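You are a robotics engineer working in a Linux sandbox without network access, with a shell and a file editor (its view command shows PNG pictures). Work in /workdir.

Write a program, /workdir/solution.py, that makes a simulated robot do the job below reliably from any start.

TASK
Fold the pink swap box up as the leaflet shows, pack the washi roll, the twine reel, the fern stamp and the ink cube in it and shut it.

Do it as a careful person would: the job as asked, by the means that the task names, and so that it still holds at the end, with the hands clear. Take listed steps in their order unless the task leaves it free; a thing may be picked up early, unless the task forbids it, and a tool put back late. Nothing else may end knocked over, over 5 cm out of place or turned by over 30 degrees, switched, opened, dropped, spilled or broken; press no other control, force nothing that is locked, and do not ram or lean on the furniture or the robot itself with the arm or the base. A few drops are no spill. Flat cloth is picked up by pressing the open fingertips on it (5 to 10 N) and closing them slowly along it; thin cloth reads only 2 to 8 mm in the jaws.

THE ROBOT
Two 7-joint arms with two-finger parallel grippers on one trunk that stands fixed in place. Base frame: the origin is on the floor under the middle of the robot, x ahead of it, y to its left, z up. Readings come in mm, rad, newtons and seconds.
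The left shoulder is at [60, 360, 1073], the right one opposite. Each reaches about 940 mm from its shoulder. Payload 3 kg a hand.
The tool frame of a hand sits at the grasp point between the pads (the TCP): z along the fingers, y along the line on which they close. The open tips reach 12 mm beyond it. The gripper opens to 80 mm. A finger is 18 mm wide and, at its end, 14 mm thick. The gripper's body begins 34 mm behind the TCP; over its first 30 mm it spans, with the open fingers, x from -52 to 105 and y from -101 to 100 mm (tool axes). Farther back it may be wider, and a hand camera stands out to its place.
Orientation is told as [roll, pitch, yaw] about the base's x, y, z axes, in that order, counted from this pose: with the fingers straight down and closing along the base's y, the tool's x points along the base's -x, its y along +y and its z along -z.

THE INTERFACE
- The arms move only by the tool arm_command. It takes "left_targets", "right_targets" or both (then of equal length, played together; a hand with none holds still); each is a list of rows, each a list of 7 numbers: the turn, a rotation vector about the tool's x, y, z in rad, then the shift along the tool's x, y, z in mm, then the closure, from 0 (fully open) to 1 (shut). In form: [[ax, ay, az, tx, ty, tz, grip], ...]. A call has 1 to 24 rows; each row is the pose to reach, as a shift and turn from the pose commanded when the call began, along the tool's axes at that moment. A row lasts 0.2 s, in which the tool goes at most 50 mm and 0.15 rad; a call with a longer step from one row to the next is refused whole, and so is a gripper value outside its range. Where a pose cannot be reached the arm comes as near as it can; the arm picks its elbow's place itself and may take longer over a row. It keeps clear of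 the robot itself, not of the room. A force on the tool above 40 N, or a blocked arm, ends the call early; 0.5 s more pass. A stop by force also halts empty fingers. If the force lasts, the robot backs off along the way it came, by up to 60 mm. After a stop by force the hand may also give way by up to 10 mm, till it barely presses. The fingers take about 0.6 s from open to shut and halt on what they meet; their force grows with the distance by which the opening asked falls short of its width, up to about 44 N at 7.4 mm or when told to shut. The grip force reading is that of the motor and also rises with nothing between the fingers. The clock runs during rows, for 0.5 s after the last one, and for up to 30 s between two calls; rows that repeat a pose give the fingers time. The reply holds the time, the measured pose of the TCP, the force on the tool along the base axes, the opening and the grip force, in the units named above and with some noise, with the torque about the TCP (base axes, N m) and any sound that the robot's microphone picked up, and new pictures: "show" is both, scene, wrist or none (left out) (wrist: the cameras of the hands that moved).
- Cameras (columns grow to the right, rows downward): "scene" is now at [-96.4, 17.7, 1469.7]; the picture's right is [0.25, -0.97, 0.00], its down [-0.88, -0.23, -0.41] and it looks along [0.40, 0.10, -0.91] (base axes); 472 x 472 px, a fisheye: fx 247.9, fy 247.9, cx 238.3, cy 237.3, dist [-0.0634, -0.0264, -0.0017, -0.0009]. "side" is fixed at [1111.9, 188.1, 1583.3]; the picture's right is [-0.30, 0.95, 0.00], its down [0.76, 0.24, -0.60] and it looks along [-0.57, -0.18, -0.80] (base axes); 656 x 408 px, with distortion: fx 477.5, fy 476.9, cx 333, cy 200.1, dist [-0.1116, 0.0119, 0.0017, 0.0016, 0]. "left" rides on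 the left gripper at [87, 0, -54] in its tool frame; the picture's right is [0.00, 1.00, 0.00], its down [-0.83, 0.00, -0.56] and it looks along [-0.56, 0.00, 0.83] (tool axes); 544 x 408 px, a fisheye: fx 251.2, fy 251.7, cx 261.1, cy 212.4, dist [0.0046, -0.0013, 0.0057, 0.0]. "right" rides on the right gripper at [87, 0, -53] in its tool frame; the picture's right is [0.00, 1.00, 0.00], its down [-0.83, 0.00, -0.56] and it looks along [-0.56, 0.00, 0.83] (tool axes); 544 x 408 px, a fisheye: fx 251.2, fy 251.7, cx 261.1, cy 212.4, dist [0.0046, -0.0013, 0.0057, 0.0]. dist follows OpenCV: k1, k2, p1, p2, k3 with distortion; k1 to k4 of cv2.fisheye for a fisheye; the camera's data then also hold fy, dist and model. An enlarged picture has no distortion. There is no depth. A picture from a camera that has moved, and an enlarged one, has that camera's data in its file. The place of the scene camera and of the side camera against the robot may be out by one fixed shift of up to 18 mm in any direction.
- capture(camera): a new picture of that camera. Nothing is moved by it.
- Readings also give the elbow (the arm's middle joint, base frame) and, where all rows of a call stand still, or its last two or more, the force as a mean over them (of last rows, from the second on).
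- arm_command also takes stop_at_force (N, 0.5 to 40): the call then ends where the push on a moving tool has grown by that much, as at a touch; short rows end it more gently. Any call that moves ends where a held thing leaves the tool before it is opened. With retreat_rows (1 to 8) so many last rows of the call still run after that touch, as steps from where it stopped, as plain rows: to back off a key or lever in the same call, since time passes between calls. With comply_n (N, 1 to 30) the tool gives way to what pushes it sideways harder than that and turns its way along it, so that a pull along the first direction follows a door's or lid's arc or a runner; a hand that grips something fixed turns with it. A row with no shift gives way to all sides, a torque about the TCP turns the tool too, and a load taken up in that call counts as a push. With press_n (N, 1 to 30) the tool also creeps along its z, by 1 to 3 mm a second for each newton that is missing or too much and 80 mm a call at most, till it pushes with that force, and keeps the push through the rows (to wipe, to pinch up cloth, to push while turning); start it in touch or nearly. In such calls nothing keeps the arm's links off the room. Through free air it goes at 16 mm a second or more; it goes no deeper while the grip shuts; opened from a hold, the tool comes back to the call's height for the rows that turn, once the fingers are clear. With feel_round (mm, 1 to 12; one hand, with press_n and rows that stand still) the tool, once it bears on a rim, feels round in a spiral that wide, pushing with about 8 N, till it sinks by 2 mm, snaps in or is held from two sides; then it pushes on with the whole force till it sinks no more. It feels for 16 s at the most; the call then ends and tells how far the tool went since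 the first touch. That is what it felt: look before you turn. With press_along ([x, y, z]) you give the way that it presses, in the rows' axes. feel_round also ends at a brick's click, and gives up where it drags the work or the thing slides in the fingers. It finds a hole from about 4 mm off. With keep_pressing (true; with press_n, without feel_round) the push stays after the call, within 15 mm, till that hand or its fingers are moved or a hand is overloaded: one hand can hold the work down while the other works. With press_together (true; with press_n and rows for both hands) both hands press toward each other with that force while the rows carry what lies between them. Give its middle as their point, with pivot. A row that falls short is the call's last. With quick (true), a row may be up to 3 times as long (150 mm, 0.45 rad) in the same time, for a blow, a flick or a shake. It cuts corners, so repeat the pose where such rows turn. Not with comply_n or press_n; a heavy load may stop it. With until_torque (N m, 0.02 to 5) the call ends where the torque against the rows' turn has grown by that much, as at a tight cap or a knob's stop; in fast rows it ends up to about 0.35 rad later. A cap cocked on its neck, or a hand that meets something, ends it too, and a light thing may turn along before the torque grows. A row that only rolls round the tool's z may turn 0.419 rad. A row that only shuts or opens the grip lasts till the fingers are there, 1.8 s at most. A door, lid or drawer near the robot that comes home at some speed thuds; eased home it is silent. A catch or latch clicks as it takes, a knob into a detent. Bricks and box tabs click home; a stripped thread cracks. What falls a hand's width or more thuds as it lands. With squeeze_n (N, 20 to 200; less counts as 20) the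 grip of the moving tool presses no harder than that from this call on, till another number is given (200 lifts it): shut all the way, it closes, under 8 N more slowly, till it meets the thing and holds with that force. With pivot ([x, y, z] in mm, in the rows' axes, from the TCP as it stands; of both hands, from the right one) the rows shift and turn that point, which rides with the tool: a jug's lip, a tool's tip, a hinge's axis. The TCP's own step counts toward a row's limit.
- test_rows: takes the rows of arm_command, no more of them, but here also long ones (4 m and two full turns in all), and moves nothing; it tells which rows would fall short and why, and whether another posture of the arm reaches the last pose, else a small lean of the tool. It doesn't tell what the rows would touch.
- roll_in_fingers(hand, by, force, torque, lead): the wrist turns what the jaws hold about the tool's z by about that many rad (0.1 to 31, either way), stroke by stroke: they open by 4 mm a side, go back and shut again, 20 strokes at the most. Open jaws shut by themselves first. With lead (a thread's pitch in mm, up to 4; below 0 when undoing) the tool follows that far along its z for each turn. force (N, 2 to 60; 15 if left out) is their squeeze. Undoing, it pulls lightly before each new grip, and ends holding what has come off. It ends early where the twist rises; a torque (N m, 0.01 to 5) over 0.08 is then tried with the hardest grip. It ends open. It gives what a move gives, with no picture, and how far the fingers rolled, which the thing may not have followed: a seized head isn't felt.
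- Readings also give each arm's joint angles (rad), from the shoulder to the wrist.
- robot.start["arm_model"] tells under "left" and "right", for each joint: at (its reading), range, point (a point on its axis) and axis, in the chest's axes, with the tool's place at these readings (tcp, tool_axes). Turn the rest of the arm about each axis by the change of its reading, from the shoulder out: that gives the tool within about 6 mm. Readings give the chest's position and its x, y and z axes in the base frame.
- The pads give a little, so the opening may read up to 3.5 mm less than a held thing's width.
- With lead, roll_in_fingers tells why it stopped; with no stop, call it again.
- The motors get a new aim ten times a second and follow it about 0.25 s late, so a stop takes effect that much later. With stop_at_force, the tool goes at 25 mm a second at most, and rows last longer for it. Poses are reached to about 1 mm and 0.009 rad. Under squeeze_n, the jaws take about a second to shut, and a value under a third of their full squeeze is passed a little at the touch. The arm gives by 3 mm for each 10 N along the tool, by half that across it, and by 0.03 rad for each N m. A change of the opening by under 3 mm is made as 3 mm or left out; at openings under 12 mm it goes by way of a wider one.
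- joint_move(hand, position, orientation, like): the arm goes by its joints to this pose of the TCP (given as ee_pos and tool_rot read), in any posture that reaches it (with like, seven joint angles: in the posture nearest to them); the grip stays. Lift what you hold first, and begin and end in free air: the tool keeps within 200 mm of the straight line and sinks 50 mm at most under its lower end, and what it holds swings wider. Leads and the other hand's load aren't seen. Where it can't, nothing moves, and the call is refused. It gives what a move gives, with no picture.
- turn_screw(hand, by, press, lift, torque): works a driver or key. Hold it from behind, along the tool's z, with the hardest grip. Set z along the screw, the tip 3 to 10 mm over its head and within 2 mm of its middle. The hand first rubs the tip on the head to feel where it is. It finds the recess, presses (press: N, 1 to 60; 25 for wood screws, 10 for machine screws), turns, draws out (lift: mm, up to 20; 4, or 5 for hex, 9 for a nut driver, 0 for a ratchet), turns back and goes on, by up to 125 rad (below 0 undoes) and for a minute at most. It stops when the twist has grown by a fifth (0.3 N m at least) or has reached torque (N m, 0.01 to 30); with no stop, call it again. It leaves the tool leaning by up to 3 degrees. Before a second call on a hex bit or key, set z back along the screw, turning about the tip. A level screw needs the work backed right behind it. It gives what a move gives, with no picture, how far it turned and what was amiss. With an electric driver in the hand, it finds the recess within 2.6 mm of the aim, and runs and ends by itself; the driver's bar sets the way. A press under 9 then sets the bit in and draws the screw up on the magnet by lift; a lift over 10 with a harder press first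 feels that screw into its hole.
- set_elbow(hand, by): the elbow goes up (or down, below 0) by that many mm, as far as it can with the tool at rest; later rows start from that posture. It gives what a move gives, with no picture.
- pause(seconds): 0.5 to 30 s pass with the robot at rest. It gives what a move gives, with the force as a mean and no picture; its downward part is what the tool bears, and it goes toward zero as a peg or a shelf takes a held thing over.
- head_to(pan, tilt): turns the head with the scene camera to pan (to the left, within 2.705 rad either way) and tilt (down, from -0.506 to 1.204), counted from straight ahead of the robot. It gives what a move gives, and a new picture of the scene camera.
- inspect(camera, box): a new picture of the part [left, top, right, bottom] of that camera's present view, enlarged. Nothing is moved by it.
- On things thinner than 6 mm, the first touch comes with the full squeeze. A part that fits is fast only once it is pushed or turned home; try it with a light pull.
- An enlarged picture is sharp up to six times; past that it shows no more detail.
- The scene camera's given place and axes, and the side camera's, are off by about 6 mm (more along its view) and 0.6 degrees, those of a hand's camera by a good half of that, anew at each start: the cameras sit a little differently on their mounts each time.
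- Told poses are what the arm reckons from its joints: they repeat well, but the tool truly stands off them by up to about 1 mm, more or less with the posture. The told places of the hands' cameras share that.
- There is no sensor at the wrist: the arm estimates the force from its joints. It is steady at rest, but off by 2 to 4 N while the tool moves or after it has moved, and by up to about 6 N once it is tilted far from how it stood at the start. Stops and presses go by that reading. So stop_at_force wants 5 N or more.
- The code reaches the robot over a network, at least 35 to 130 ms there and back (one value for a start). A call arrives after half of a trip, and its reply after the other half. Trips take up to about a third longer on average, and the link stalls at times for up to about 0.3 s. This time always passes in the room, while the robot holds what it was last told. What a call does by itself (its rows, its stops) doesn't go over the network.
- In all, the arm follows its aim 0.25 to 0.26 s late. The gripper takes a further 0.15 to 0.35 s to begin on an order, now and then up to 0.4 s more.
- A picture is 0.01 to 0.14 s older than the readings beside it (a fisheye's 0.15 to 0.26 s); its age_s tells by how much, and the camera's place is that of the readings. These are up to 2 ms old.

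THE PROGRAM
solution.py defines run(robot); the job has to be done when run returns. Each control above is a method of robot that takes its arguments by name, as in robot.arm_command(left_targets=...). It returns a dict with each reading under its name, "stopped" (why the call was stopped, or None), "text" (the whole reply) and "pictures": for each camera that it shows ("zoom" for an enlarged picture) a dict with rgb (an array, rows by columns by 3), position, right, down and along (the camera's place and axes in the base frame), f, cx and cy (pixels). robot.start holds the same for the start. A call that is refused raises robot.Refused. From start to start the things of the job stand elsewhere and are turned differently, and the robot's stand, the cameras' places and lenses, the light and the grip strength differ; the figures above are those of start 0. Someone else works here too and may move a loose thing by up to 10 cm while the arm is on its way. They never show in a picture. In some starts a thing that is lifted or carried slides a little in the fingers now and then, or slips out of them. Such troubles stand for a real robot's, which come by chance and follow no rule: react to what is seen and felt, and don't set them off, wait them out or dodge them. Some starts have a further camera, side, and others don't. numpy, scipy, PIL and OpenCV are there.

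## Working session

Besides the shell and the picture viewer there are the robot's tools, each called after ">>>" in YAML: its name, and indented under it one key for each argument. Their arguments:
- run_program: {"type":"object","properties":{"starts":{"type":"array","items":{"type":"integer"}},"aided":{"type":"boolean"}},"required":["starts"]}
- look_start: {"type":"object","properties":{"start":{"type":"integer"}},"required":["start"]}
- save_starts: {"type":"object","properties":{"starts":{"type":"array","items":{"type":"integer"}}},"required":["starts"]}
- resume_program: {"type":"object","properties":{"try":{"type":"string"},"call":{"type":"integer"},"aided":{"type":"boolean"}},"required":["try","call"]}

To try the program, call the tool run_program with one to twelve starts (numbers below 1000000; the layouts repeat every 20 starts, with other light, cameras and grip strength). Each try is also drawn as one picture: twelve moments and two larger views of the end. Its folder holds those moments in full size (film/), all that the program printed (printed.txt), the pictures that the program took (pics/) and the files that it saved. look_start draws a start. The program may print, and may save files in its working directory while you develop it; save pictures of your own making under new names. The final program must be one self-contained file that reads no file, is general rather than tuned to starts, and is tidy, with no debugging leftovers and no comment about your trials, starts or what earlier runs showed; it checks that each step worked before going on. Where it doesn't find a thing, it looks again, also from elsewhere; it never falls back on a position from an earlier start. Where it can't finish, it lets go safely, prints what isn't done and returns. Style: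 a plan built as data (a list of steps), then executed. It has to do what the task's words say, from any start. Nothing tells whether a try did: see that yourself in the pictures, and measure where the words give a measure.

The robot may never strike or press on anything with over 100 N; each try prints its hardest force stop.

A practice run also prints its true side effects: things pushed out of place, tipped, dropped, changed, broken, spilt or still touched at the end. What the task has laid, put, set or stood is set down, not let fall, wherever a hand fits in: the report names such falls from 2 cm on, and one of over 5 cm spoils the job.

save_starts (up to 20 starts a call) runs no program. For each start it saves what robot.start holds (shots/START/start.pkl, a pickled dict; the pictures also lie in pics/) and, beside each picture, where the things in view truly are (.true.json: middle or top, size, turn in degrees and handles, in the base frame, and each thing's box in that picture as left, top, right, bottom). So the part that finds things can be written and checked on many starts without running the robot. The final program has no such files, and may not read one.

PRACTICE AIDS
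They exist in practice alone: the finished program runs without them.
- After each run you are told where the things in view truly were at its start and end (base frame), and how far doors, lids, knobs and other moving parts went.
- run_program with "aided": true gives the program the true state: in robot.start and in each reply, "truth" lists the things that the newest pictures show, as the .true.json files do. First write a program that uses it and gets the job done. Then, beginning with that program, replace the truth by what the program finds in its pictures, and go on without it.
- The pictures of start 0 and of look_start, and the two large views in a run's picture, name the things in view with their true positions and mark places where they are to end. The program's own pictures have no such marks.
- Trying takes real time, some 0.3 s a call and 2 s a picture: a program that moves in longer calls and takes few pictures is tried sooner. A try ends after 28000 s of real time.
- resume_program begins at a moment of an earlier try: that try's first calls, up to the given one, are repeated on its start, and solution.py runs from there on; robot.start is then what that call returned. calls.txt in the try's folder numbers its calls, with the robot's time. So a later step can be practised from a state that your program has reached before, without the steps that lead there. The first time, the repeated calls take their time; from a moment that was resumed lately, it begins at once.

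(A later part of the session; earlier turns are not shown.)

```bash
cd /workdir; mkdir -p my; python3 -c "
from PIL import Image
for cam in ['scene','left','right']:
    ims=[Image.open(f'shots/{s}/pics/000_{cam}.png') for s in range(20)]
    w,h=400,int(400*ims[0].height/ims[0].width)
    M=Image.new('RGB',(w*5,h*4))
    for i,im in enumerate(ims): M.paste(im.resize((w,h)),((i%5)*w,(i//5)*h))
    M.save(f'my/all_{cam}.png')
"
```

```text
(no output)
```

View /workdir/my/all_left.png

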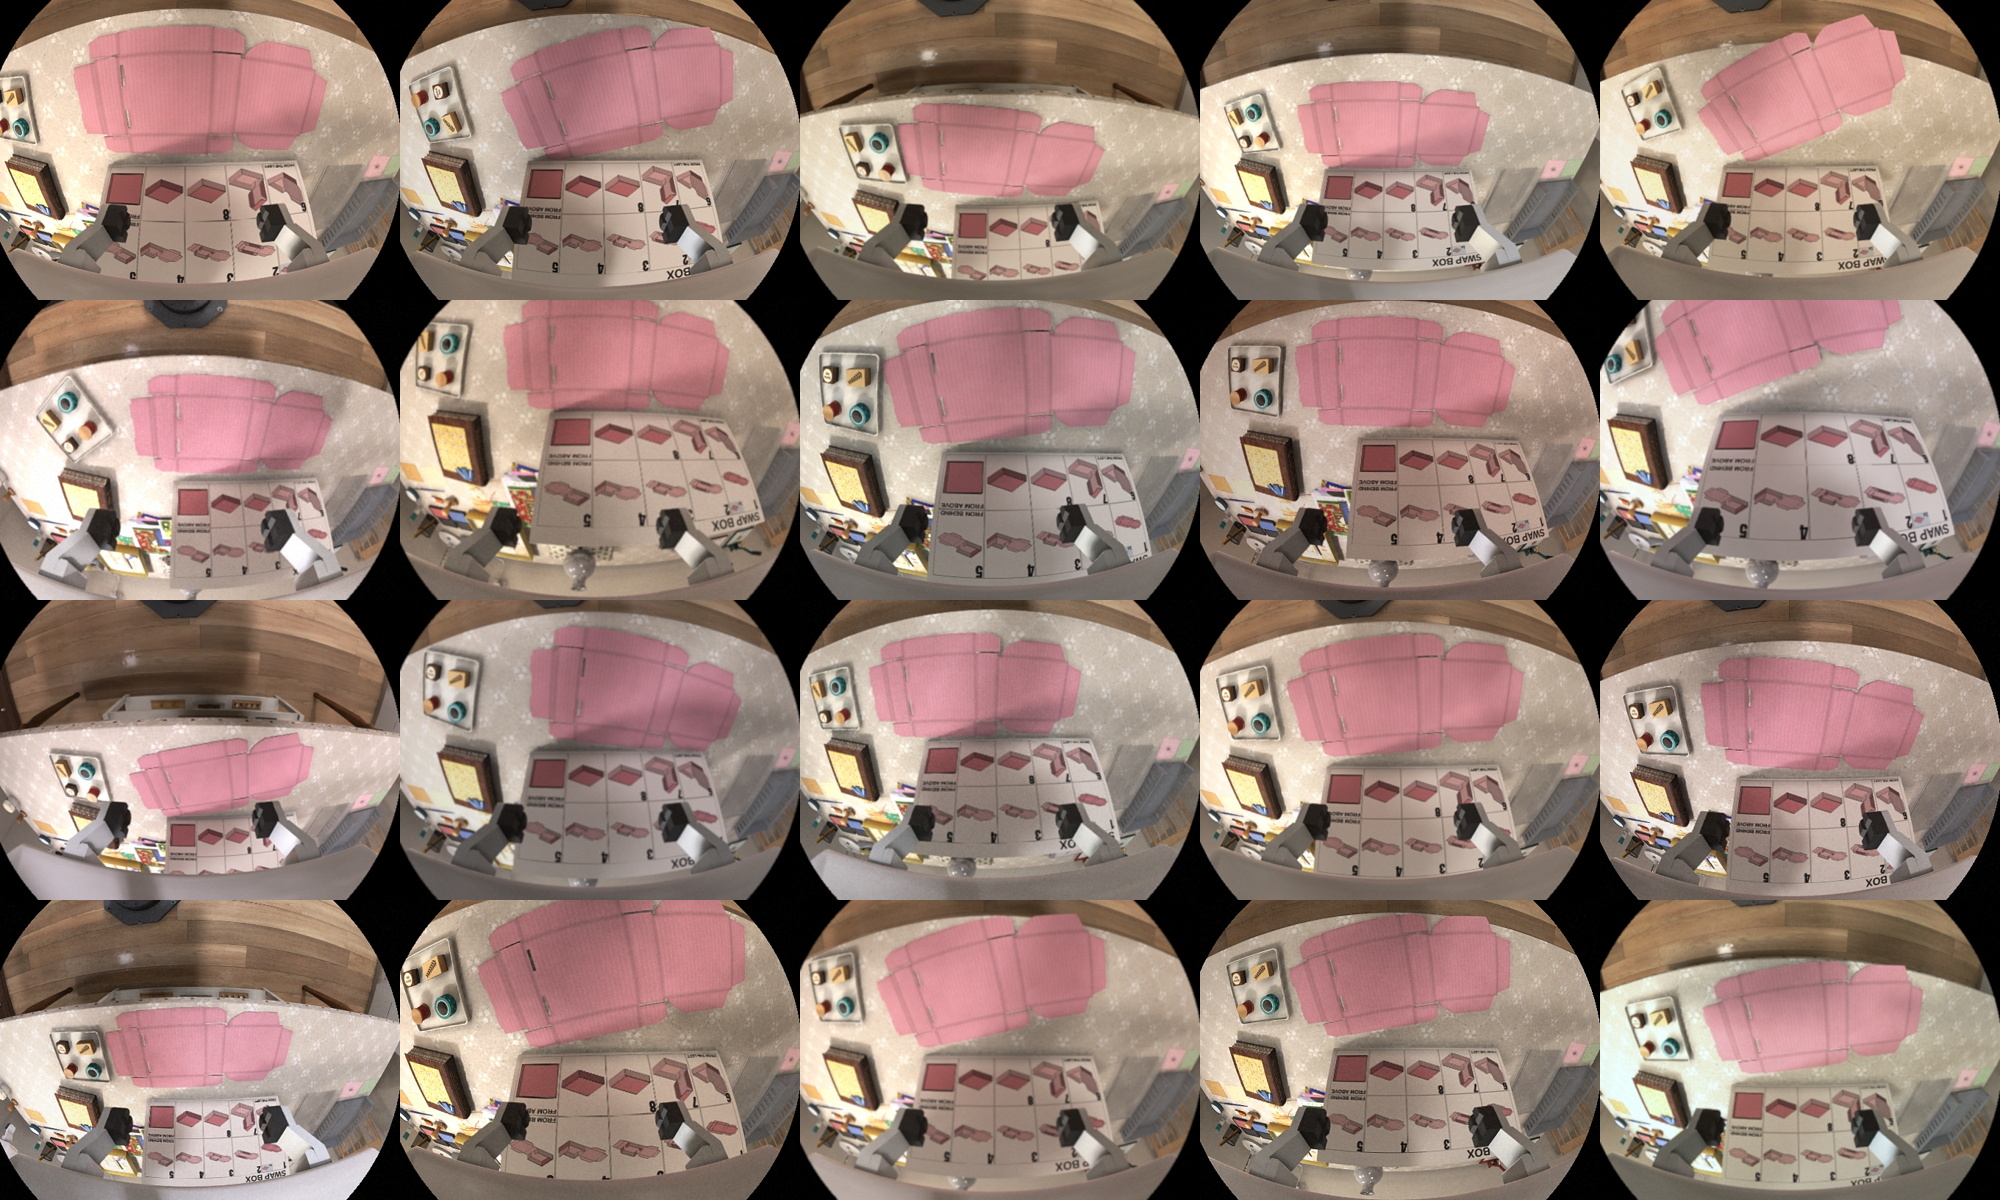

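View /workdir/my/all_scene.png

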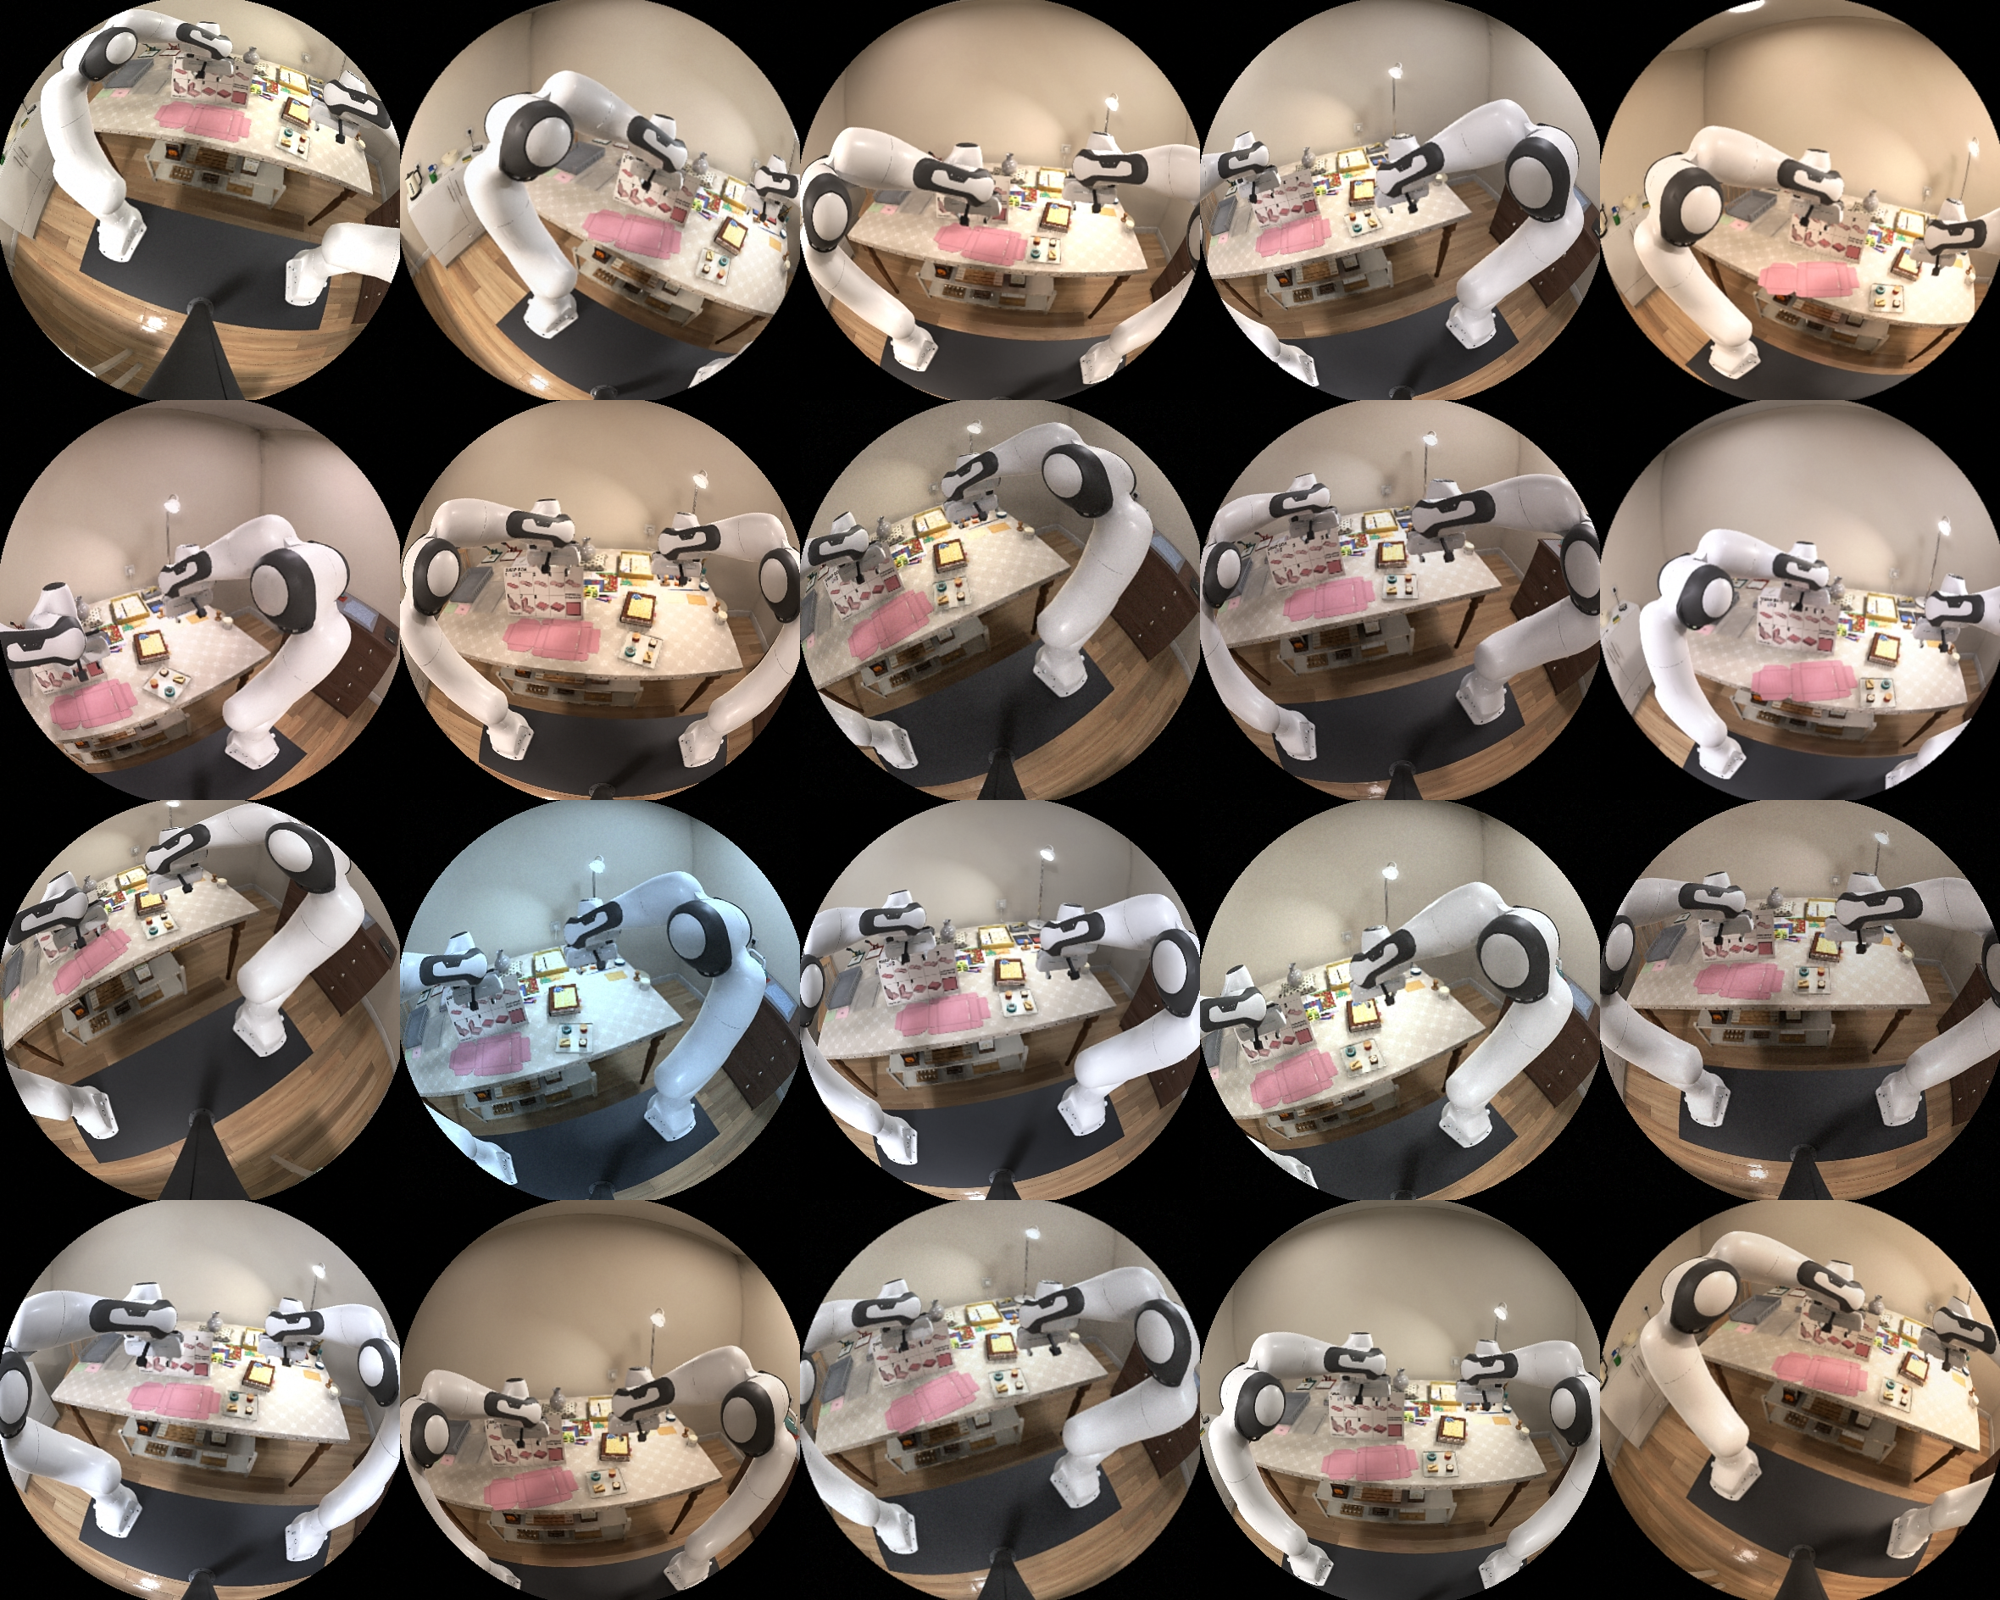

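```bash
cd /workdir; cat > lib0.py <<'EOF'
import numpy as np, cv2, time, json
from scipy.spatial.transform import Rotation as Rot
from PIL import Image
R0=np.diag([-1.,1.,-1.])
def rpy(r,p,y): return Rot.from_euler('xyz',[r,p,y]).as_matrix()@R0
def to_rpy(R): return Rot.from_matrix(R@R0.T).as_euler('xyz')
class Bot:
    def __init__(s,robot):
        s.r=robot; s.last=robot.start; s.cmd={}; s.grip={}
        for h in('left','right'):
            s.sync(h); s.grip[h]=1-s.last[h+'_width']/80 if s.last[h+'_width']<79 else 0
    def sync(s,h): s.cmd[h]=(np.array(s.last[h+'_ee_pos'],float),rpy(*s.last[h+'_tool_rot']))
    def go(s,h,p,R=None,g=None,step=40,**kw):
        p=np.array(p,float); p0,Ra=s.cmd[h]
        if R is None:R=Ra
        if g is not None: s.grip[h]=g
        rv=Rot.from_matrix(Ra.T@R).as_rotvec()
        n=max(1,int(np.ceil(max(np.linalg.norm(p-p0)/step,np.linalg.norm(rv)/0.13))))
        P=[(p0+(p-p0)*k/n,Ra@Rot.from_rotvec(rv*k/n).as_matrix()) for k in range(1,n+1)]
        for i in range(0,n,24):
            pc,Rc=s.cmd[h]
            rows=[[*Rot.from_matrix(Rc.T@Q).as_rotvec(),*(Rc.T@(q-pc)),s.grip[h]] for q,Q in P[i:i+24]]
            s.last=s.r.arm_command(**{h+'_targets':[[float(x) for x in r] for r in rows]},**kw)
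            s.cmd[h]=P[i:i+24][-1]
            if s.last['stopped']: print('STOP',s.last['stopped']); s.sync(h); break
        return s.last
EOF
cat lib0.py > solution.py; cat >> solution.py <<'EOF'
def run(robot):
    b=Bot(robot)
    r=b.go('left',[600,217,1060],rpy(0,-0.45,0),show='wrist'); print(r['text'])
    for box in ([130,60,400,330],[130,60,270,200],[260,60,400,200],[130,190,270,330],[260,190,400,330]):
        r=robot.inspect(camera='left',box=box); print(r['text'], {k:v for k,v in r['pictures']['zoom'].items() if k!='rgb'})
    r=b.go('left',[690,217,1000],rpy(0,0.45,0),show='wrist'); print(r['text'])
    for box in ([60,40,480,360],):
        r=robot.inspect(camera='left',box=box)
EOF
```

```text
(no output)
```

>>> run_program:
  starts: [0]
  aided: true

```text
start 0: the program ran to its end; ended at 4 s after 8 calls; force stops 0; side effects: none; picture: runs/002_start0/film.png
truly, at the start (base frame, mm): pink swap box middle [646.0, 144.0, 761.0], turned -1.0 degrees; washi roll middle [679.0, -223.0, 774.0], turned -100.0 degrees; pink swap box inside top [646.0, 146.0, 763.0], turned -1.0 degrees; twine reel middle [665.0, -301.0, 779.0], turned -100.0 degrees; fern stamp middle [601.0, -209.0, 775.0], turned -96.0 degrees; ink cube middle [587.0, -287.0, 774.0], turned -105.0 degrees; pink swap box back wall middle [647.0, 245.0, 761.0], turned to -0.0 degrees (shut 90.0, open 0.0); box leaflet middle [855.0, 217.0, 883.0], turned -89.0 degrees; pink swap box right side middle [742.0, 143.0, 761.0], turned to 0.0 degrees (shut 90.0, open 0.0); pink swap box left side middle [551.0, 145.0, 761.0], turned to 0.0 degrees (shut 90.0, open 0.0); pink swap box right back ear middle [743.0, 243.0, 761.0], turned to 0.0 degrees (shut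 90.0, open 0.0); pink swap box left back ear middle [552.0, 245.0, 761.0], turned to 0.0 degrees (shut 90.0, open 0.0); pink swap box front wall middle [645.0, 43.0, 761.0], turned to -0.0 degrees (shut 90.0, open 0.0); pink swap box lid middle [648.0, 340.0, 761.0], turned to 0.0 degrees (shut 90.0, open 0.0); pink swap box wall top middle [645.0, 19.0, 761.0], turned to 0.0 degrees (shut 90.0, open 0.0); pink swap box right lid wing middle [734.0, 342.0, 761.0], turned to 0.0 degrees (shut 90.0, open 0.0)
truly, at the end (base frame, mm): pink swap box middle [646.0, 144.0, 761.0], turned -1.0 degrees; washi roll middle [679.0, -223.0, 774.0], turned -100.0 degrees; pink swap box inside top [646.0, 146.0, 763.0], turned -1.0 degrees; twine reel middle [665.0, -301.0, 779.0], turned -100.0 degrees; fern stamp middle [601.0, -209.0, 775.0], turned -96.0 degrees; ink cube middle [587.0, -287.0, 774.0], turned -105.0 degrees; box leaflet middle [855.0, 217.0, 883.0], turned -89.0 degrees; pink swap box back wall middle [647.0, 245.0, 761.0], turned to -0.0 degrees (shut 90.0, open 0.0); pink swap box right back ear middle [743.0, 243.0, 761.0], turned to 0.0 degrees (shut 90.0, open 0.0); pink swap box right side middle [742.0, 143.0, 761.0], turned to 0.0 degrees (shut 90.0, open 0.0); pink swap box lid middle [648.0, 340.0, 761.0], turned to 0.0 degrees (shut 90.0, open 0.0); pink swap box right lid wing middle [734.0, 342.0, 761.0], turned to 0.0 degrees (shut 90.0, open 0.0); pink swap box left back ear middle [552.0, 245.0, 761.0], turned to 0.0 degrees (shut 90.0, open 0.0); pink swap box left side middle [551.0, 145.0, 761.0], turned to 0.0 degrees (shut 90.0, open 0.0); pink swap box front wall middle [645.0, 43.0, 761.0], turned to -0.0 degrees (shut 90.0, open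 0.0); pink swap box left lid wing middle [563.0, 344.0, 761.0], turned to 0.0 degrees (shut 90.0, open 0.0)
truly, parts that move: pink swap box back wall turns from 90 (shut) to 0 (open) degrees: -0 at the start, -0 to -0 on the way, -0 at the end; pink swap box right side turns from 90 (shut) to 0 (open) degrees: 0 at the start, 0 to 0 on the way, 0 at the end; pink swap box left side turns from 90 (shut) to 0 (open) degrees: 0 at the start, 0 to 0 on the way, 0 at the end; pink swap box right back ear turns from 90 (shut) to 0 (open) degrees: 0 at the start, 0 to 0 on the way, 0 at the end; pink swap box left back ear turns from 90 (shut) to 0 (open) degrees: 0 at the start, 0 to 0 on the way, 0 at the end; pink swap box front wall turns from 90 (shut) to 0 (open) degrees: -0 at the start, -0 to -0 on the way, -0 at the end; pink swap box lid turns from 90 (shut) to 0 (open) degrees: 0 at the start, 0 to 0 on the way, 0 at the end; pink swap box wall top turns from 90 (shut) to 0 (open) degrees: 0 at the start, 0 to 0 on the way, 0 at the end
567, 0.037, 0.974, 0.14]
right_elbow: [13.1, -358.0, 1396.0]
left joints allow a turn about the tool's z of: [4.189, -1.571]
chest position: [0.0, -0.0, 1073.1]
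chest axes: [[1.0, 0.0, -0.0001], [0.0, 1.0, 0.0], [0.0001, 0.0, 1.0]]
head pan, tilt: [0.257, 1.145]
1.56 times; it has an f, cx and cy of its own {'position': array([ 498. ,  217.6, 1068.9]), 'right': array([-0.001 ,  1.    , -0.0016]), 'down': array([0.4962, 0.0019, 0.8682]), 'along': array([ 8.682e-01,  2.000e-04, -4.962e-01]), 'f': 392.8, 'cx': 262.0, 'cy': 314.6, 'age_s': 0.23}
2.99 times; it has an f, cx and cy of its own {'position': array([ 498.2,  217.5, 1068.9]), 'right': array([-0.0011,  1.    , -0.0013]), 'down': array([0.4969, 0.0017, 0.8678]), 'along': array([ 8.678e-01,  3.000e-04, -4.969e-01]), 'f': 750.8, 'cx': 507.2, 'cy': 581.0, 'age_s': 0.233}
2.94 times; it has an f, cx and cy of its own {'position': array([ 498.3,  217.4, 1068.8]), 'right': array([-1.e-03,  1.e+00, -9.e-04]), 'down': array([0.4979, 0.0013, 0.8672]), 'along': array([ 8.672e-01,  5.000e-04, -4.979e-01]), 'f': 738.9, 'cx': 8.7, 'cy': 580.4, 'age_s': 0.213}
3.26 times; it has an f, cx and cy of its own {'position': array([ 498. ,  217.3, 1068.8]), 'right': array([-5.e-04,  1.e+00, -4.e-04]), 'down': array([4.985e-01, 7.000e-04, 8.669e-01]), 'along': array([ 8.669e-01,  1.000e-04, -4.985e-01]), 'f': 819.6, 'cx': 512.4, 'cy': 82.5, 'age_s': 0.216}
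3.20 times; it has an f, cx and cy of its own {'position': array([ 497.9,  217.4, 1069.1]), 'right': array([ 0.e+00,  1.e+00, -4.e-04]), 'down': array([4.986e-01, 4.000e-04, 8.668e-01]), 'along': array([ 8.668e-01, -2.000e-04, -4.986e-01]), 'f': 803.5, 'cx': 3.5, 'cy': 83.5, 'age_s': 0.239}
t: 4.0
left_ee_pos: [689.4, 216.6, 999.3]
left_tool_rot: [0.0, 0.449, -0.003]
left_contact_force: [0.4, -0.6, 0.1]
left_wrist_torque: [0.0, 0.07, -0.05]
left_width: 79.9
left_grasp_force: 0.0
left_joint angles: [0.164, 0.682, 0.047, 1.211, 0.059, 1.688, 0.199]
left_elbow: [318.9, 313.1, 1266.0]
right_ee_pos: [459.2, -291.3, 1040.4]
right_tool_rot: [-0.002, 0.002, 0.002]
right_contact_force: [-1.1, -0.8, -0.5]
right_wrist_torque: [-0.08, -0.09, 0.01]
right_width: 79.9
right_grasp_force: 0.1
right_joint angles: [0.089, -0.398, 0.079, 2.567, 0.035, 0.972, 0.14]
right_elbow: [13.1, -358.0, 1396.0]
left joints allow a turn about the tool's z of: [4.189, -1.92]
chest position: [-0.2, -0.0, 1073.1]
chest axes: [[1.0, 0.0, 0.0], [0.0, 1.0, 0.0], [0.0, 0.0, 1.0]]
head pan, tilt: [0.257, 1.145]
```

```bash
cd /workdir; ls -R runs/002_start0; cat runs/002_start0/calls.txt; head -30 runs/002_start0/printed.txt
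```

```text
runs/002_start0:
calls.txt
film
film.png
pics
printed.txt
solution.py

runs/002_start0/film:
00_0s.png
01_0s.png
02_0s.png
03_0s.png
04_0s.png
05_0s.png
06_4s.png
07_4s.png
08_4s.png
09_4s.png
10_4s.png
11_4s.png

runs/002_start0/pics:
000_left.json
000_left.png
000_right.json
000_right.png
000_scene.json
000_scene.png
000_side.json
000_side.png
001_left.json
001_left.png
002_zoom.json
002_zoom.png
003_zoom.json
003_zoom.png
004_zoom.json
004_zoom.png
005_zoom.json
005_zoom.png
006_zoom.json
006_zoom.png
007_left.json
007_left.png
008_zoom.json
008_zoom.png
1 1.4 s arm_command
2 1.4 s inspect
3 1.5 s inspect
4 1.6 s inspect
5 1.7 s inspect
6 1.8 s inspect
7 4.0 s arm_command
8 4.0 s inspect
t: 1.4
left_ee_pos: [599.6, 217.2, 1060.0]
left_tool_rot: [0.0, -0.454, 0.003]
left_contact_force: [0.8, 0.1, -0.5]
left_wrist_torque: [0.03, 0.02, -0.01]
left_width: 79.9
left_grasp_force: 0.1
left_joint angles: [0.201, -0.117, 0.063, 2.388, -0.255, 0.443, 0.475]
left_elbow: [103.1, 346.0, 1396.1]
right_ee_pos: [459.3, -291.2, 1040.1]
right_tool_rot: [-0.002, 0.002, 0.002]
right_contact_force: [-1.3, -0.6, 0.7]
right_wrist_torque: [-0.11, -0.06, 0.02]
right_width: 79.9
right_grasp_force: 0.0
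right_joint angles: [0.089, -0.398, 0.079, 2.567, 0.037, 0.974, 0.14]
right_elbow: [13.1, -358.0, 1396.0]
left joints allow a turn about the tool's z of: [4.189, -1.571]
chest position: [0.0, -0.0, 1073.1]
chest axes: [[1.0, 0.0, -0.0001], [0.0, 1.0, 0.0], [0.0001, 0.0, 1.0]]
head pan, tilt: [0.257, 1.145]
1.56 times; it has an f, cx and cy of its own {'position': array([ 498. ,  217.6, 1068.9]), 'right': array([-0.001 ,  1.    , -0.0016]), 'down': array([0.4962, 0.0019, 0.8682]), 'along': array([ 8.682e-01,  2.000e-04, -4.962e-01]), 'f': 392.8, 'cx': 262.0, 'cy': 314.6, 'age_s': 0.23}
2.99 times; it has an f, cx and cy of its own {'position': array([ 498.2,  217.5, 1068.9]), 'right': array([-0.0011,  1.    , -0.0013]), 'down': array([0.4969, 0.0017, 0.8678]), 'along': array([ 8.678e-01,  3.000e-04, -4.969e-01]), 'f': 750.8, 'cx': 507.2, 'cy': 581.0, 'age_s': 0.233}
2.94 times; it has an f, cx and cy of its own {'position': array([ 498.3,  217.4, 1068.8]), 'right': array([-1.e-03,  1.e+00, -9.e-04]), 'down': array([0.4979, 0.0013, 0.8672]), 'along': array([ 8.672e-01,  5.000e-04, -4.979e-01]), 'f': 738.9, 'cx': 8.7, 'cy': 580.4, 'age_s': 0.213}
3.26 times; it has an f, cx and cy of its own {'position': array([ 498. ,  217.3, 1068.8]), 'right': array([-5.e-04,  1.e+00, -4.e-04]), 'down': array([4.985e-01, 7.000e-04, 8.669e-01]), 'along': array([ 8.669e-01,  1.000e-04, -4.985e-01]), 'f': 819.6, 'cx': 512.4, 'cy': 82.5, 'age_s': 0.216}
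3.20 times; it has an f, cx and cy of its own {'position': array([ 497.9,  217.4, 1069.1]), 'right': array([ 0.e+00,  1.e+00, -4.e-04]), 'down': array([4.986e-01, 4.000e-04, 8.668e-01]), 'along': array([ 8.668e-01, -2.000e-04, -4.986e-01]), 'f': 803.5, 'cx': 3.5, 'cy': 83.5, 'age_s': 0.239}
t: 4.0
left_ee_pos: [689.4, 216.6, 999.3]
left_tool_rot: [0.0, 0.449, -0.003]
left_contact_force: [0.4, -0.6, 0.1]
```

View /workdir/runs/002_start0/pics/002_zoom.png

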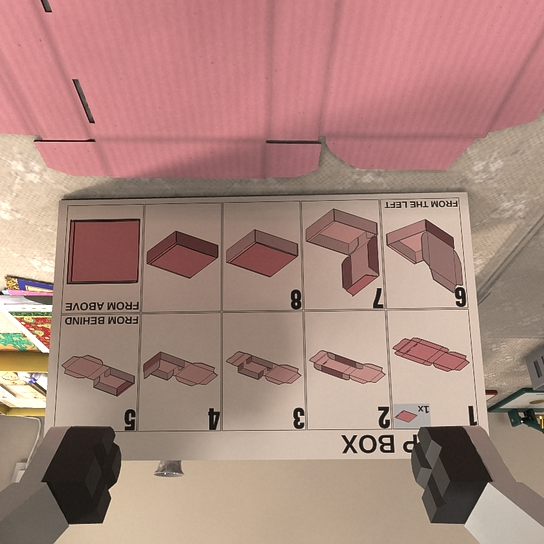

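View /workdir/runs/002_start0/film.png

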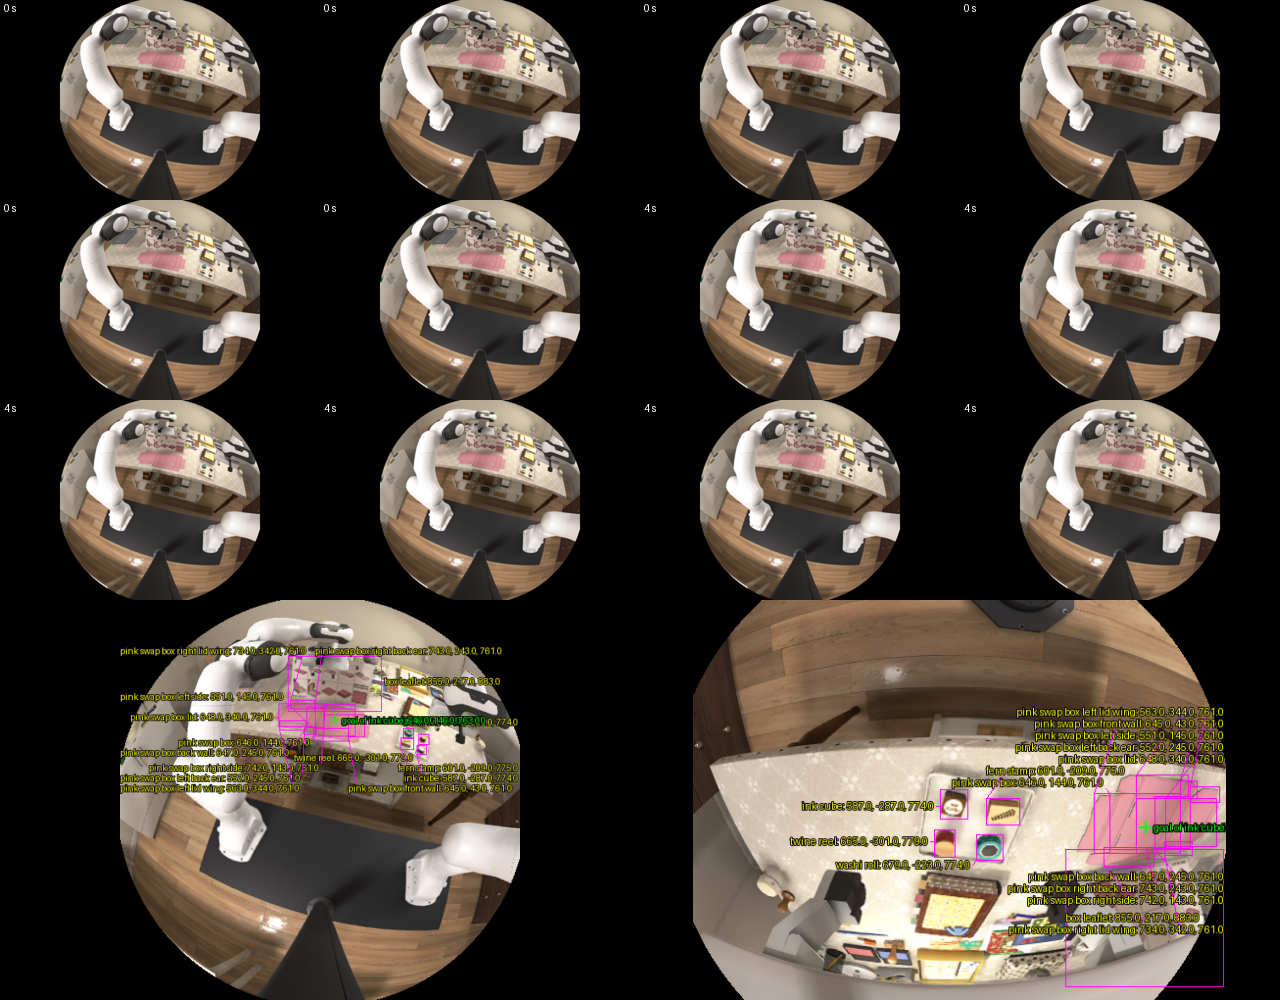

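```bash
cd /workdir; cat >> lib0.py <<'EOF'
def project(pic,P):
    P=np.atleast_2d(np.array(P,float))-np.array(pic['position'])
    x,y,z=P@np.array(pic['right']),P@np.array(pic['down']),P@np.array(pic['along'])
    f=pic['f']; fy=pic.get('fy',f); m=pic.get('model')
    if m=='fisheye':
        r=np.hypot(x,y)+1e-9; th=np.arctan2(r,z); k=pic['dist']
        d=th*(1+k[0]*th**2+k[1]*th**4+k[2]*th**6+k[3]*th**8)
        u,v=x/r*d,y/r*d
    else:
        u,v=x/z,y/z
        if m is not None:
            k1,k2,p1,p2,k3=pic['dist']; r2=u*u+v*v; g=1+k1*r2+k2*r2**2+k3*r2**3
            u,v=u*g+2*p1*u*v+p2*(r2+2*u*u),v*g+p1*(r2+2*v*v)+2*p2*u*v
    return np.stack([f*u+pic['cx'],fy*v+pic['cy']],1)
EOF
cat lib0.py > solution.py; cat >> solution.py <<'EOF'
def run(robot):
    b=Bot(robot)
    r=b.go('left',[680,217,1060],rpy(0,-0.45,0),show='wrist')
    pic=r['pictures']['left']
    for row,(x,z) in enumerate([(868,925),(812,820)]):
        for c in range(5):
            y=217+(2-c)*80
            u,v=project(pic,[x,y,z])[0]
            robot.inspect(camera='left',box=[int(u-45),int(v-45),int(u+45),int(v+45)])
    r=b.go('left',[690,200,1000],rpy(0,0.55,0),show='wrist')
    pic=r['pictures']['left']
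    for y in (20,130,240,370):
      for x in (590,700):
        u,v=project(pic,[x,y,763])[0]
        robot.inspect(camera='left',box=[int(u-60),int(v-60),int(u+60),int(v+60)])
EOF
```

```text
(no output)
```

>>> run_program:
  starts: [0]
  aided: true

```text
start 0: the program ran to its end; ended at 5 s after 20 calls; force stops 0; side effects: none; picture: runs/003_start0/film.png
truly, at the start (base frame, mm): pink swap box middle [646.0, 144.0, 761.0], turned -1.0 degrees; washi roll middle [679.0, -223.0, 774.0], turned -100.0 degrees; pink swap box inside top [646.0, 146.0, 763.0], turned -1.0 degrees; twine reel middle [665.0, -301.0, 779.0], turned -100.0 degrees; fern stamp middle [601.0, -209.0, 775.0], turned -96.0 degrees; ink cube middle [587.0, -287.0, 774.0], turned -105.0 degrees; pink swap box back wall middle [647.0, 245.0, 761.0], turned to -0.0 degrees (shut 90.0, open 0.0); box leaflet middle [855.0, 217.0, 883.0], turned -89.0 degrees; pink swap box right side middle [742.0, 143.0, 761.0], turned to 0.0 degrees (shut 90.0, open 0.0); pink swap box left side middle [551.0, 145.0, 761.0], turned to 0.0 degrees (shut 90.0, open 0.0); pink swap box right back ear middle [743.0, 243.0, 761.0], turned to 0.0 degrees (shut 90.0, open 0.0); pink swap box left back ear middle [552.0, 245.0, 761.0], turned to 0.0 degrees (shut 90.0, open 0.0); pink swap box front wall middle [645.0, 43.0, 761.0], turned to -0.0 degrees (shut 90.0, open 0.0); pink swap box lid middle [648.0, 340.0, 761.0], turned to 0.0 degrees (shut 90.0, open 0.0); pink swap box wall top middle [645.0, 19.0, 761.0], turned to 0.0 degrees (shut 90.0, open 0.0); pink swap box right lid wing middle [734.0, 342.0, 761.0], turned to 0.0 degrees (shut 90.0, open 0.0)
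truly, at the end (base frame, mm): pink swap box middle [646.0, 144.0, 761.0], turned -1.0 degrees; washi roll middle [679.0, -223.0, 774.0], turned -100.0 degrees; pink swap box inside top [646.0, 146.0, 763.0], turned -1.0 degrees; twine reel middle [665.0, -301.0, 779.0], turned -100.0 degrees; fern stamp middle [601.0, -209.0, 775.0], turned -96.0 degrees; ink cube middle [587.0, -287.0, 774.0], turned -105.0 degrees; box leaflet middle [855.0, 217.0, 883.0], turned -89.0 degrees; pink swap box back wall middle [647.0, 245.0, 761.0], turned to -0.0 degrees (shut 90.0, open 0.0); pink swap box right back ear middle [743.0, 243.0, 761.0], turned to 0.0 degrees (shut 90.0, open 0.0); pink swap box right side middle [742.0, 143.0, 761.0], turned to 0.0 degrees (shut 90.0, open 0.0); pink swap box left back ear middle [552.0, 245.0, 761.0], turned to 0.0 degrees (shut 90.0, open 0.0); pink swap box lid middle [648.0, 340.0, 761.0], turned to 0.0 degrees (shut 90.0, open 0.0); pink swap box right lid wing middle [734.0, 342.0, 761.0], turned to 0.0 degrees (shut 90.0, open 0.0); pink swap box left side middle [551.0, 145.0, 761.0], turned to 0.0 degrees (shut 90.0, open 0.0); pink swap box front wall middle [645.0, 43.0, 761.0], turned to -0.0 degrees (shut 90.0, open 0.0); pink swap box right front ear middle [741.0, 40.0, 761.0], turned to -0.0 degrees (shut 90.0, open 0.0)
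truly, parts that move: pink swap box back wall turns from 90 (shut) to 0 (open) degrees: -0 at the start, -0 to -0 on the way, -0 at the end; pink swap box right side turns from 90 (shut) to 0 (open) degrees: 0 at the start, 0 to 0 on the way, 0 at the end; pink swap box left side turns from 90 (shut) to 0 (open) degrees: 0 at the start, 0 to 0 on the way, 0 at the end; pink swap box right back ear turns from 90 (shut) to 0 (open) degrees: 0 at the start, 0 to 0 on the way, 0 at the end; pink swap box left back ear turns from 90 (shut) to 0 (open) degrees: 0 at the start, 0 to 0 on the way, 0 at the end; pink swap box front wall turns from 90 (shut) to 0 (open) degrees: -0 at the start, -0 to -0 on the way, -0 at the end; pink swap box lid turns from 90 (shut) to 0 (open) degrees: 0 at the start, 0 to 0 on the way, 0 at the end; pink swap box wall top turns from 90 (shut) to 0 (open) degrees: 0 at the start, 0 to 0 on the way, 0 at the end
```

```bash
cd /workdir; python3 -c "
from PIL import Image
ims=[Image.open(f'runs/003_start0/pics/{i:03d}_zoom.png').rotate(180) for i in range(2,12)]
print([i.size for i in ims])
M=Image.new('RGB',(400*5,400*2))
for i,im in enumerate(ims): M.paste(im.resize((400,400)),((i%5)*400,(i//5)*400))
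M.save('my/leaf.png')
"; ls runs/003_start0/pics
```

```text
[(544, 544), (544, 544), (544, 544), (544, 544), (544, 544), (544, 544), (544, 544), (544, 544), (544, 544), (544, 544)]
000_left.json
000_left.png
000_right.json
000_right.png
000_scene.json
000_scene.png
000_side.json
000_side.png
001_left.json
001_left.png
002_zoom.json
002_zoom.png
003_zoom.json
003_zoom.png
004_zoom.json
004_zoom.png
005_zoom.json
005_zoom.png
006_zoom.json
006_zoom.png
007_zoom.json
007_zoom.png
008_zoom.json
008_zoom.png
009_zoom.json
009_zoom.png
010_zoom.json
010_zoom.png
011_zoom.json
011_zoom.png
012_left.json
012_left.png
013_zoom.json
013_zoom.png
014_zoom.json
014_zoom.png
015_zoom.json
015_zoom.png
016_zoom.json
016_zoom.png
017_zoom.json
017_zoom.png
018_zoom.json
018_zoom.png
019_zoom.json
019_zoom.png
020_zoom.json
020_zoom.png
```

View /workdir/my/leaf.png

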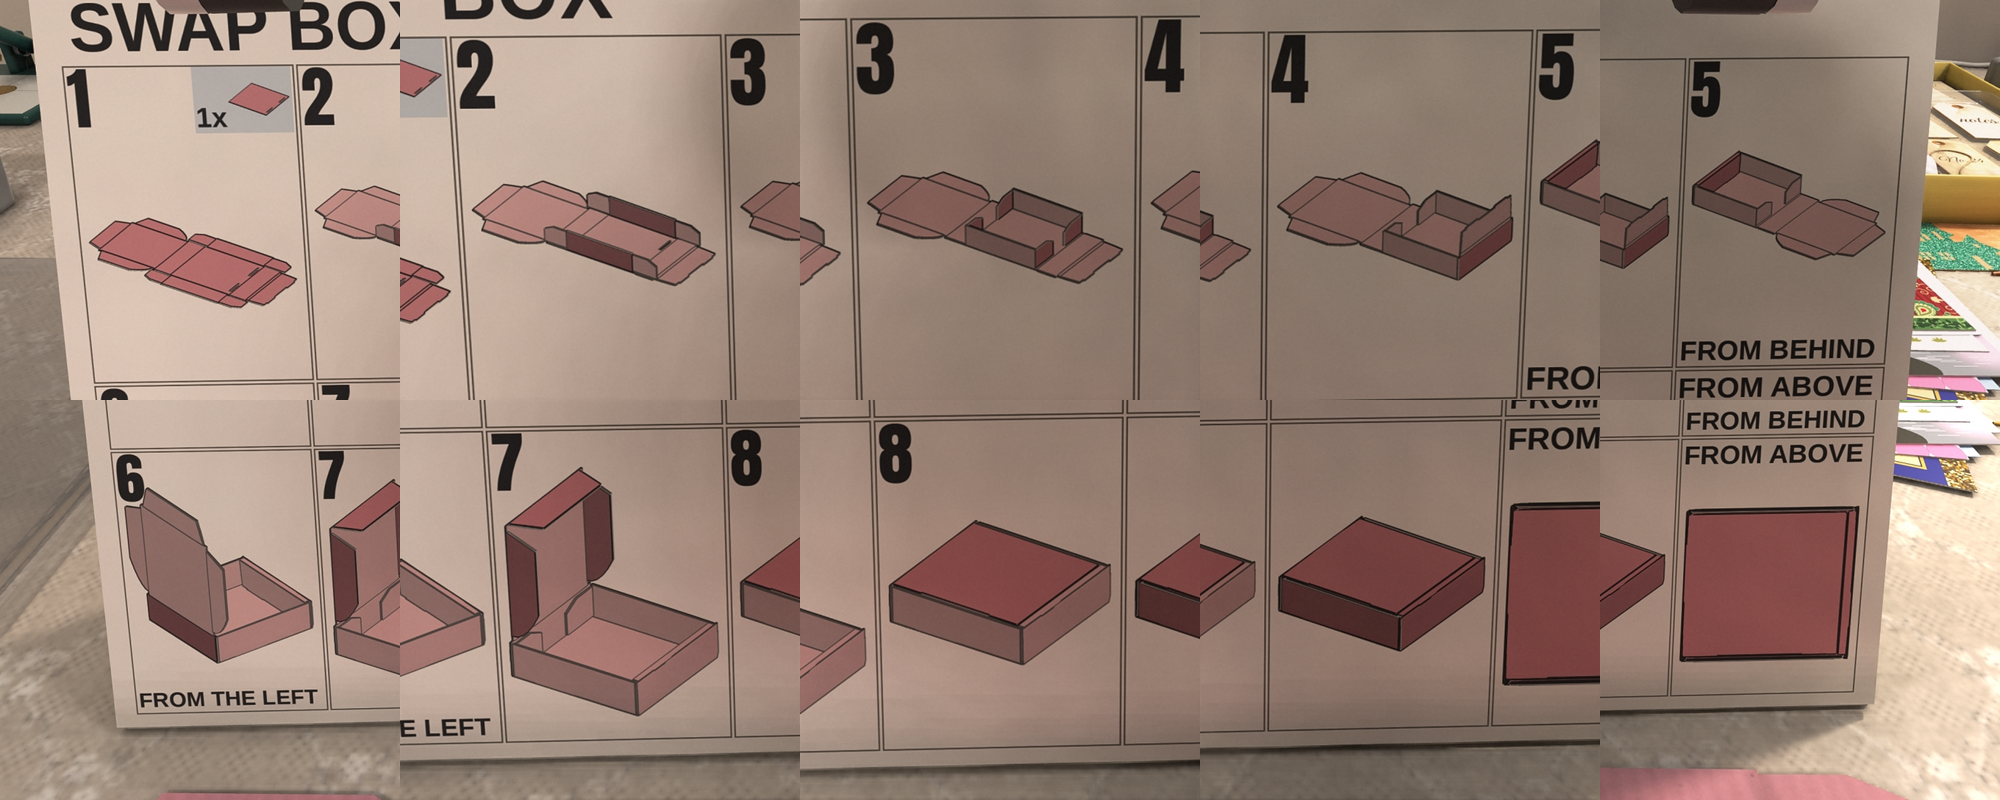

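```bash
cd /workdir; cat > viz.py <<'EOF'
from lib0 import *
def load(path):
    d=json.load(open(path+'.json')); d['rgb']=np.array(Image.open(path+'.png').convert('RGB')); return d
def ortho(pic,c,yaw,xr,yr,z,s):
    # image: columns = box y, rows = box x
    X,Y=np.meshgrid(np.arange(xr[0],xr[1],1/s),np.arange(yr[0],yr[1],1/s),indexing='ij')
    co,si=np.cos(yaw),np.sin(yaw)
    P=np.stack([c[0]+co*X-si*Y,c[1]+si*X+co*Y,np.full(X.shape,z)],-1).reshape(-1,3)
    uv=project(pic,P).reshape(*X.shape,2).astype(np.float32)
    im=cv2.remap(pic['rgb'],uv[...,0],uv[...,1],cv2.INTER_CUBIC)
    h,w=pic['rgb'].shape[:2]
    return im,(uv[...,0]>1)&(uv[...,0]<w-2)&(uv[...,1]>1)&(uv[...,1]<h-2)
EOF
python3 -c "
from viz import *
s=4; xr=(-140,140); yr=(-200,330)
out=None
for i in range(12,21):
    p=load(f'runs/003_start0/pics/{i:03d}_'+('zoom' if i>12 else 'left'))
    im,m=ortho(p,(646.3,144),np.radians(-0.7),xr,yr,762.7,s)
    if out is None: out=im
    else: out[m]=im[m]
out=out.copy()
Image.fromarray(out).save('my/blank_raw.png')
for y in range(-200,330,20):
    cv2.line(out,((y-yr[0])*s,0),((y-yr[0])*s,12),(0,0,255),1); cv2.putText(out,str(y),((y-yr[0])*s-12,26),0,0.45,(0,0,255),1)
for x in range(-140,140,20):
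    cv2.line(out,(0,(x-xr[0])*s),(12,(x-xr[0])*s),(0,0,255),1); cv2.putText(out,str(x),(14,(x-xr[0])*s+4),0,0.45,(0,0,255),1)
Image.fromarray(out).save('my/blank.png')
"
```

```text
(no output)
```

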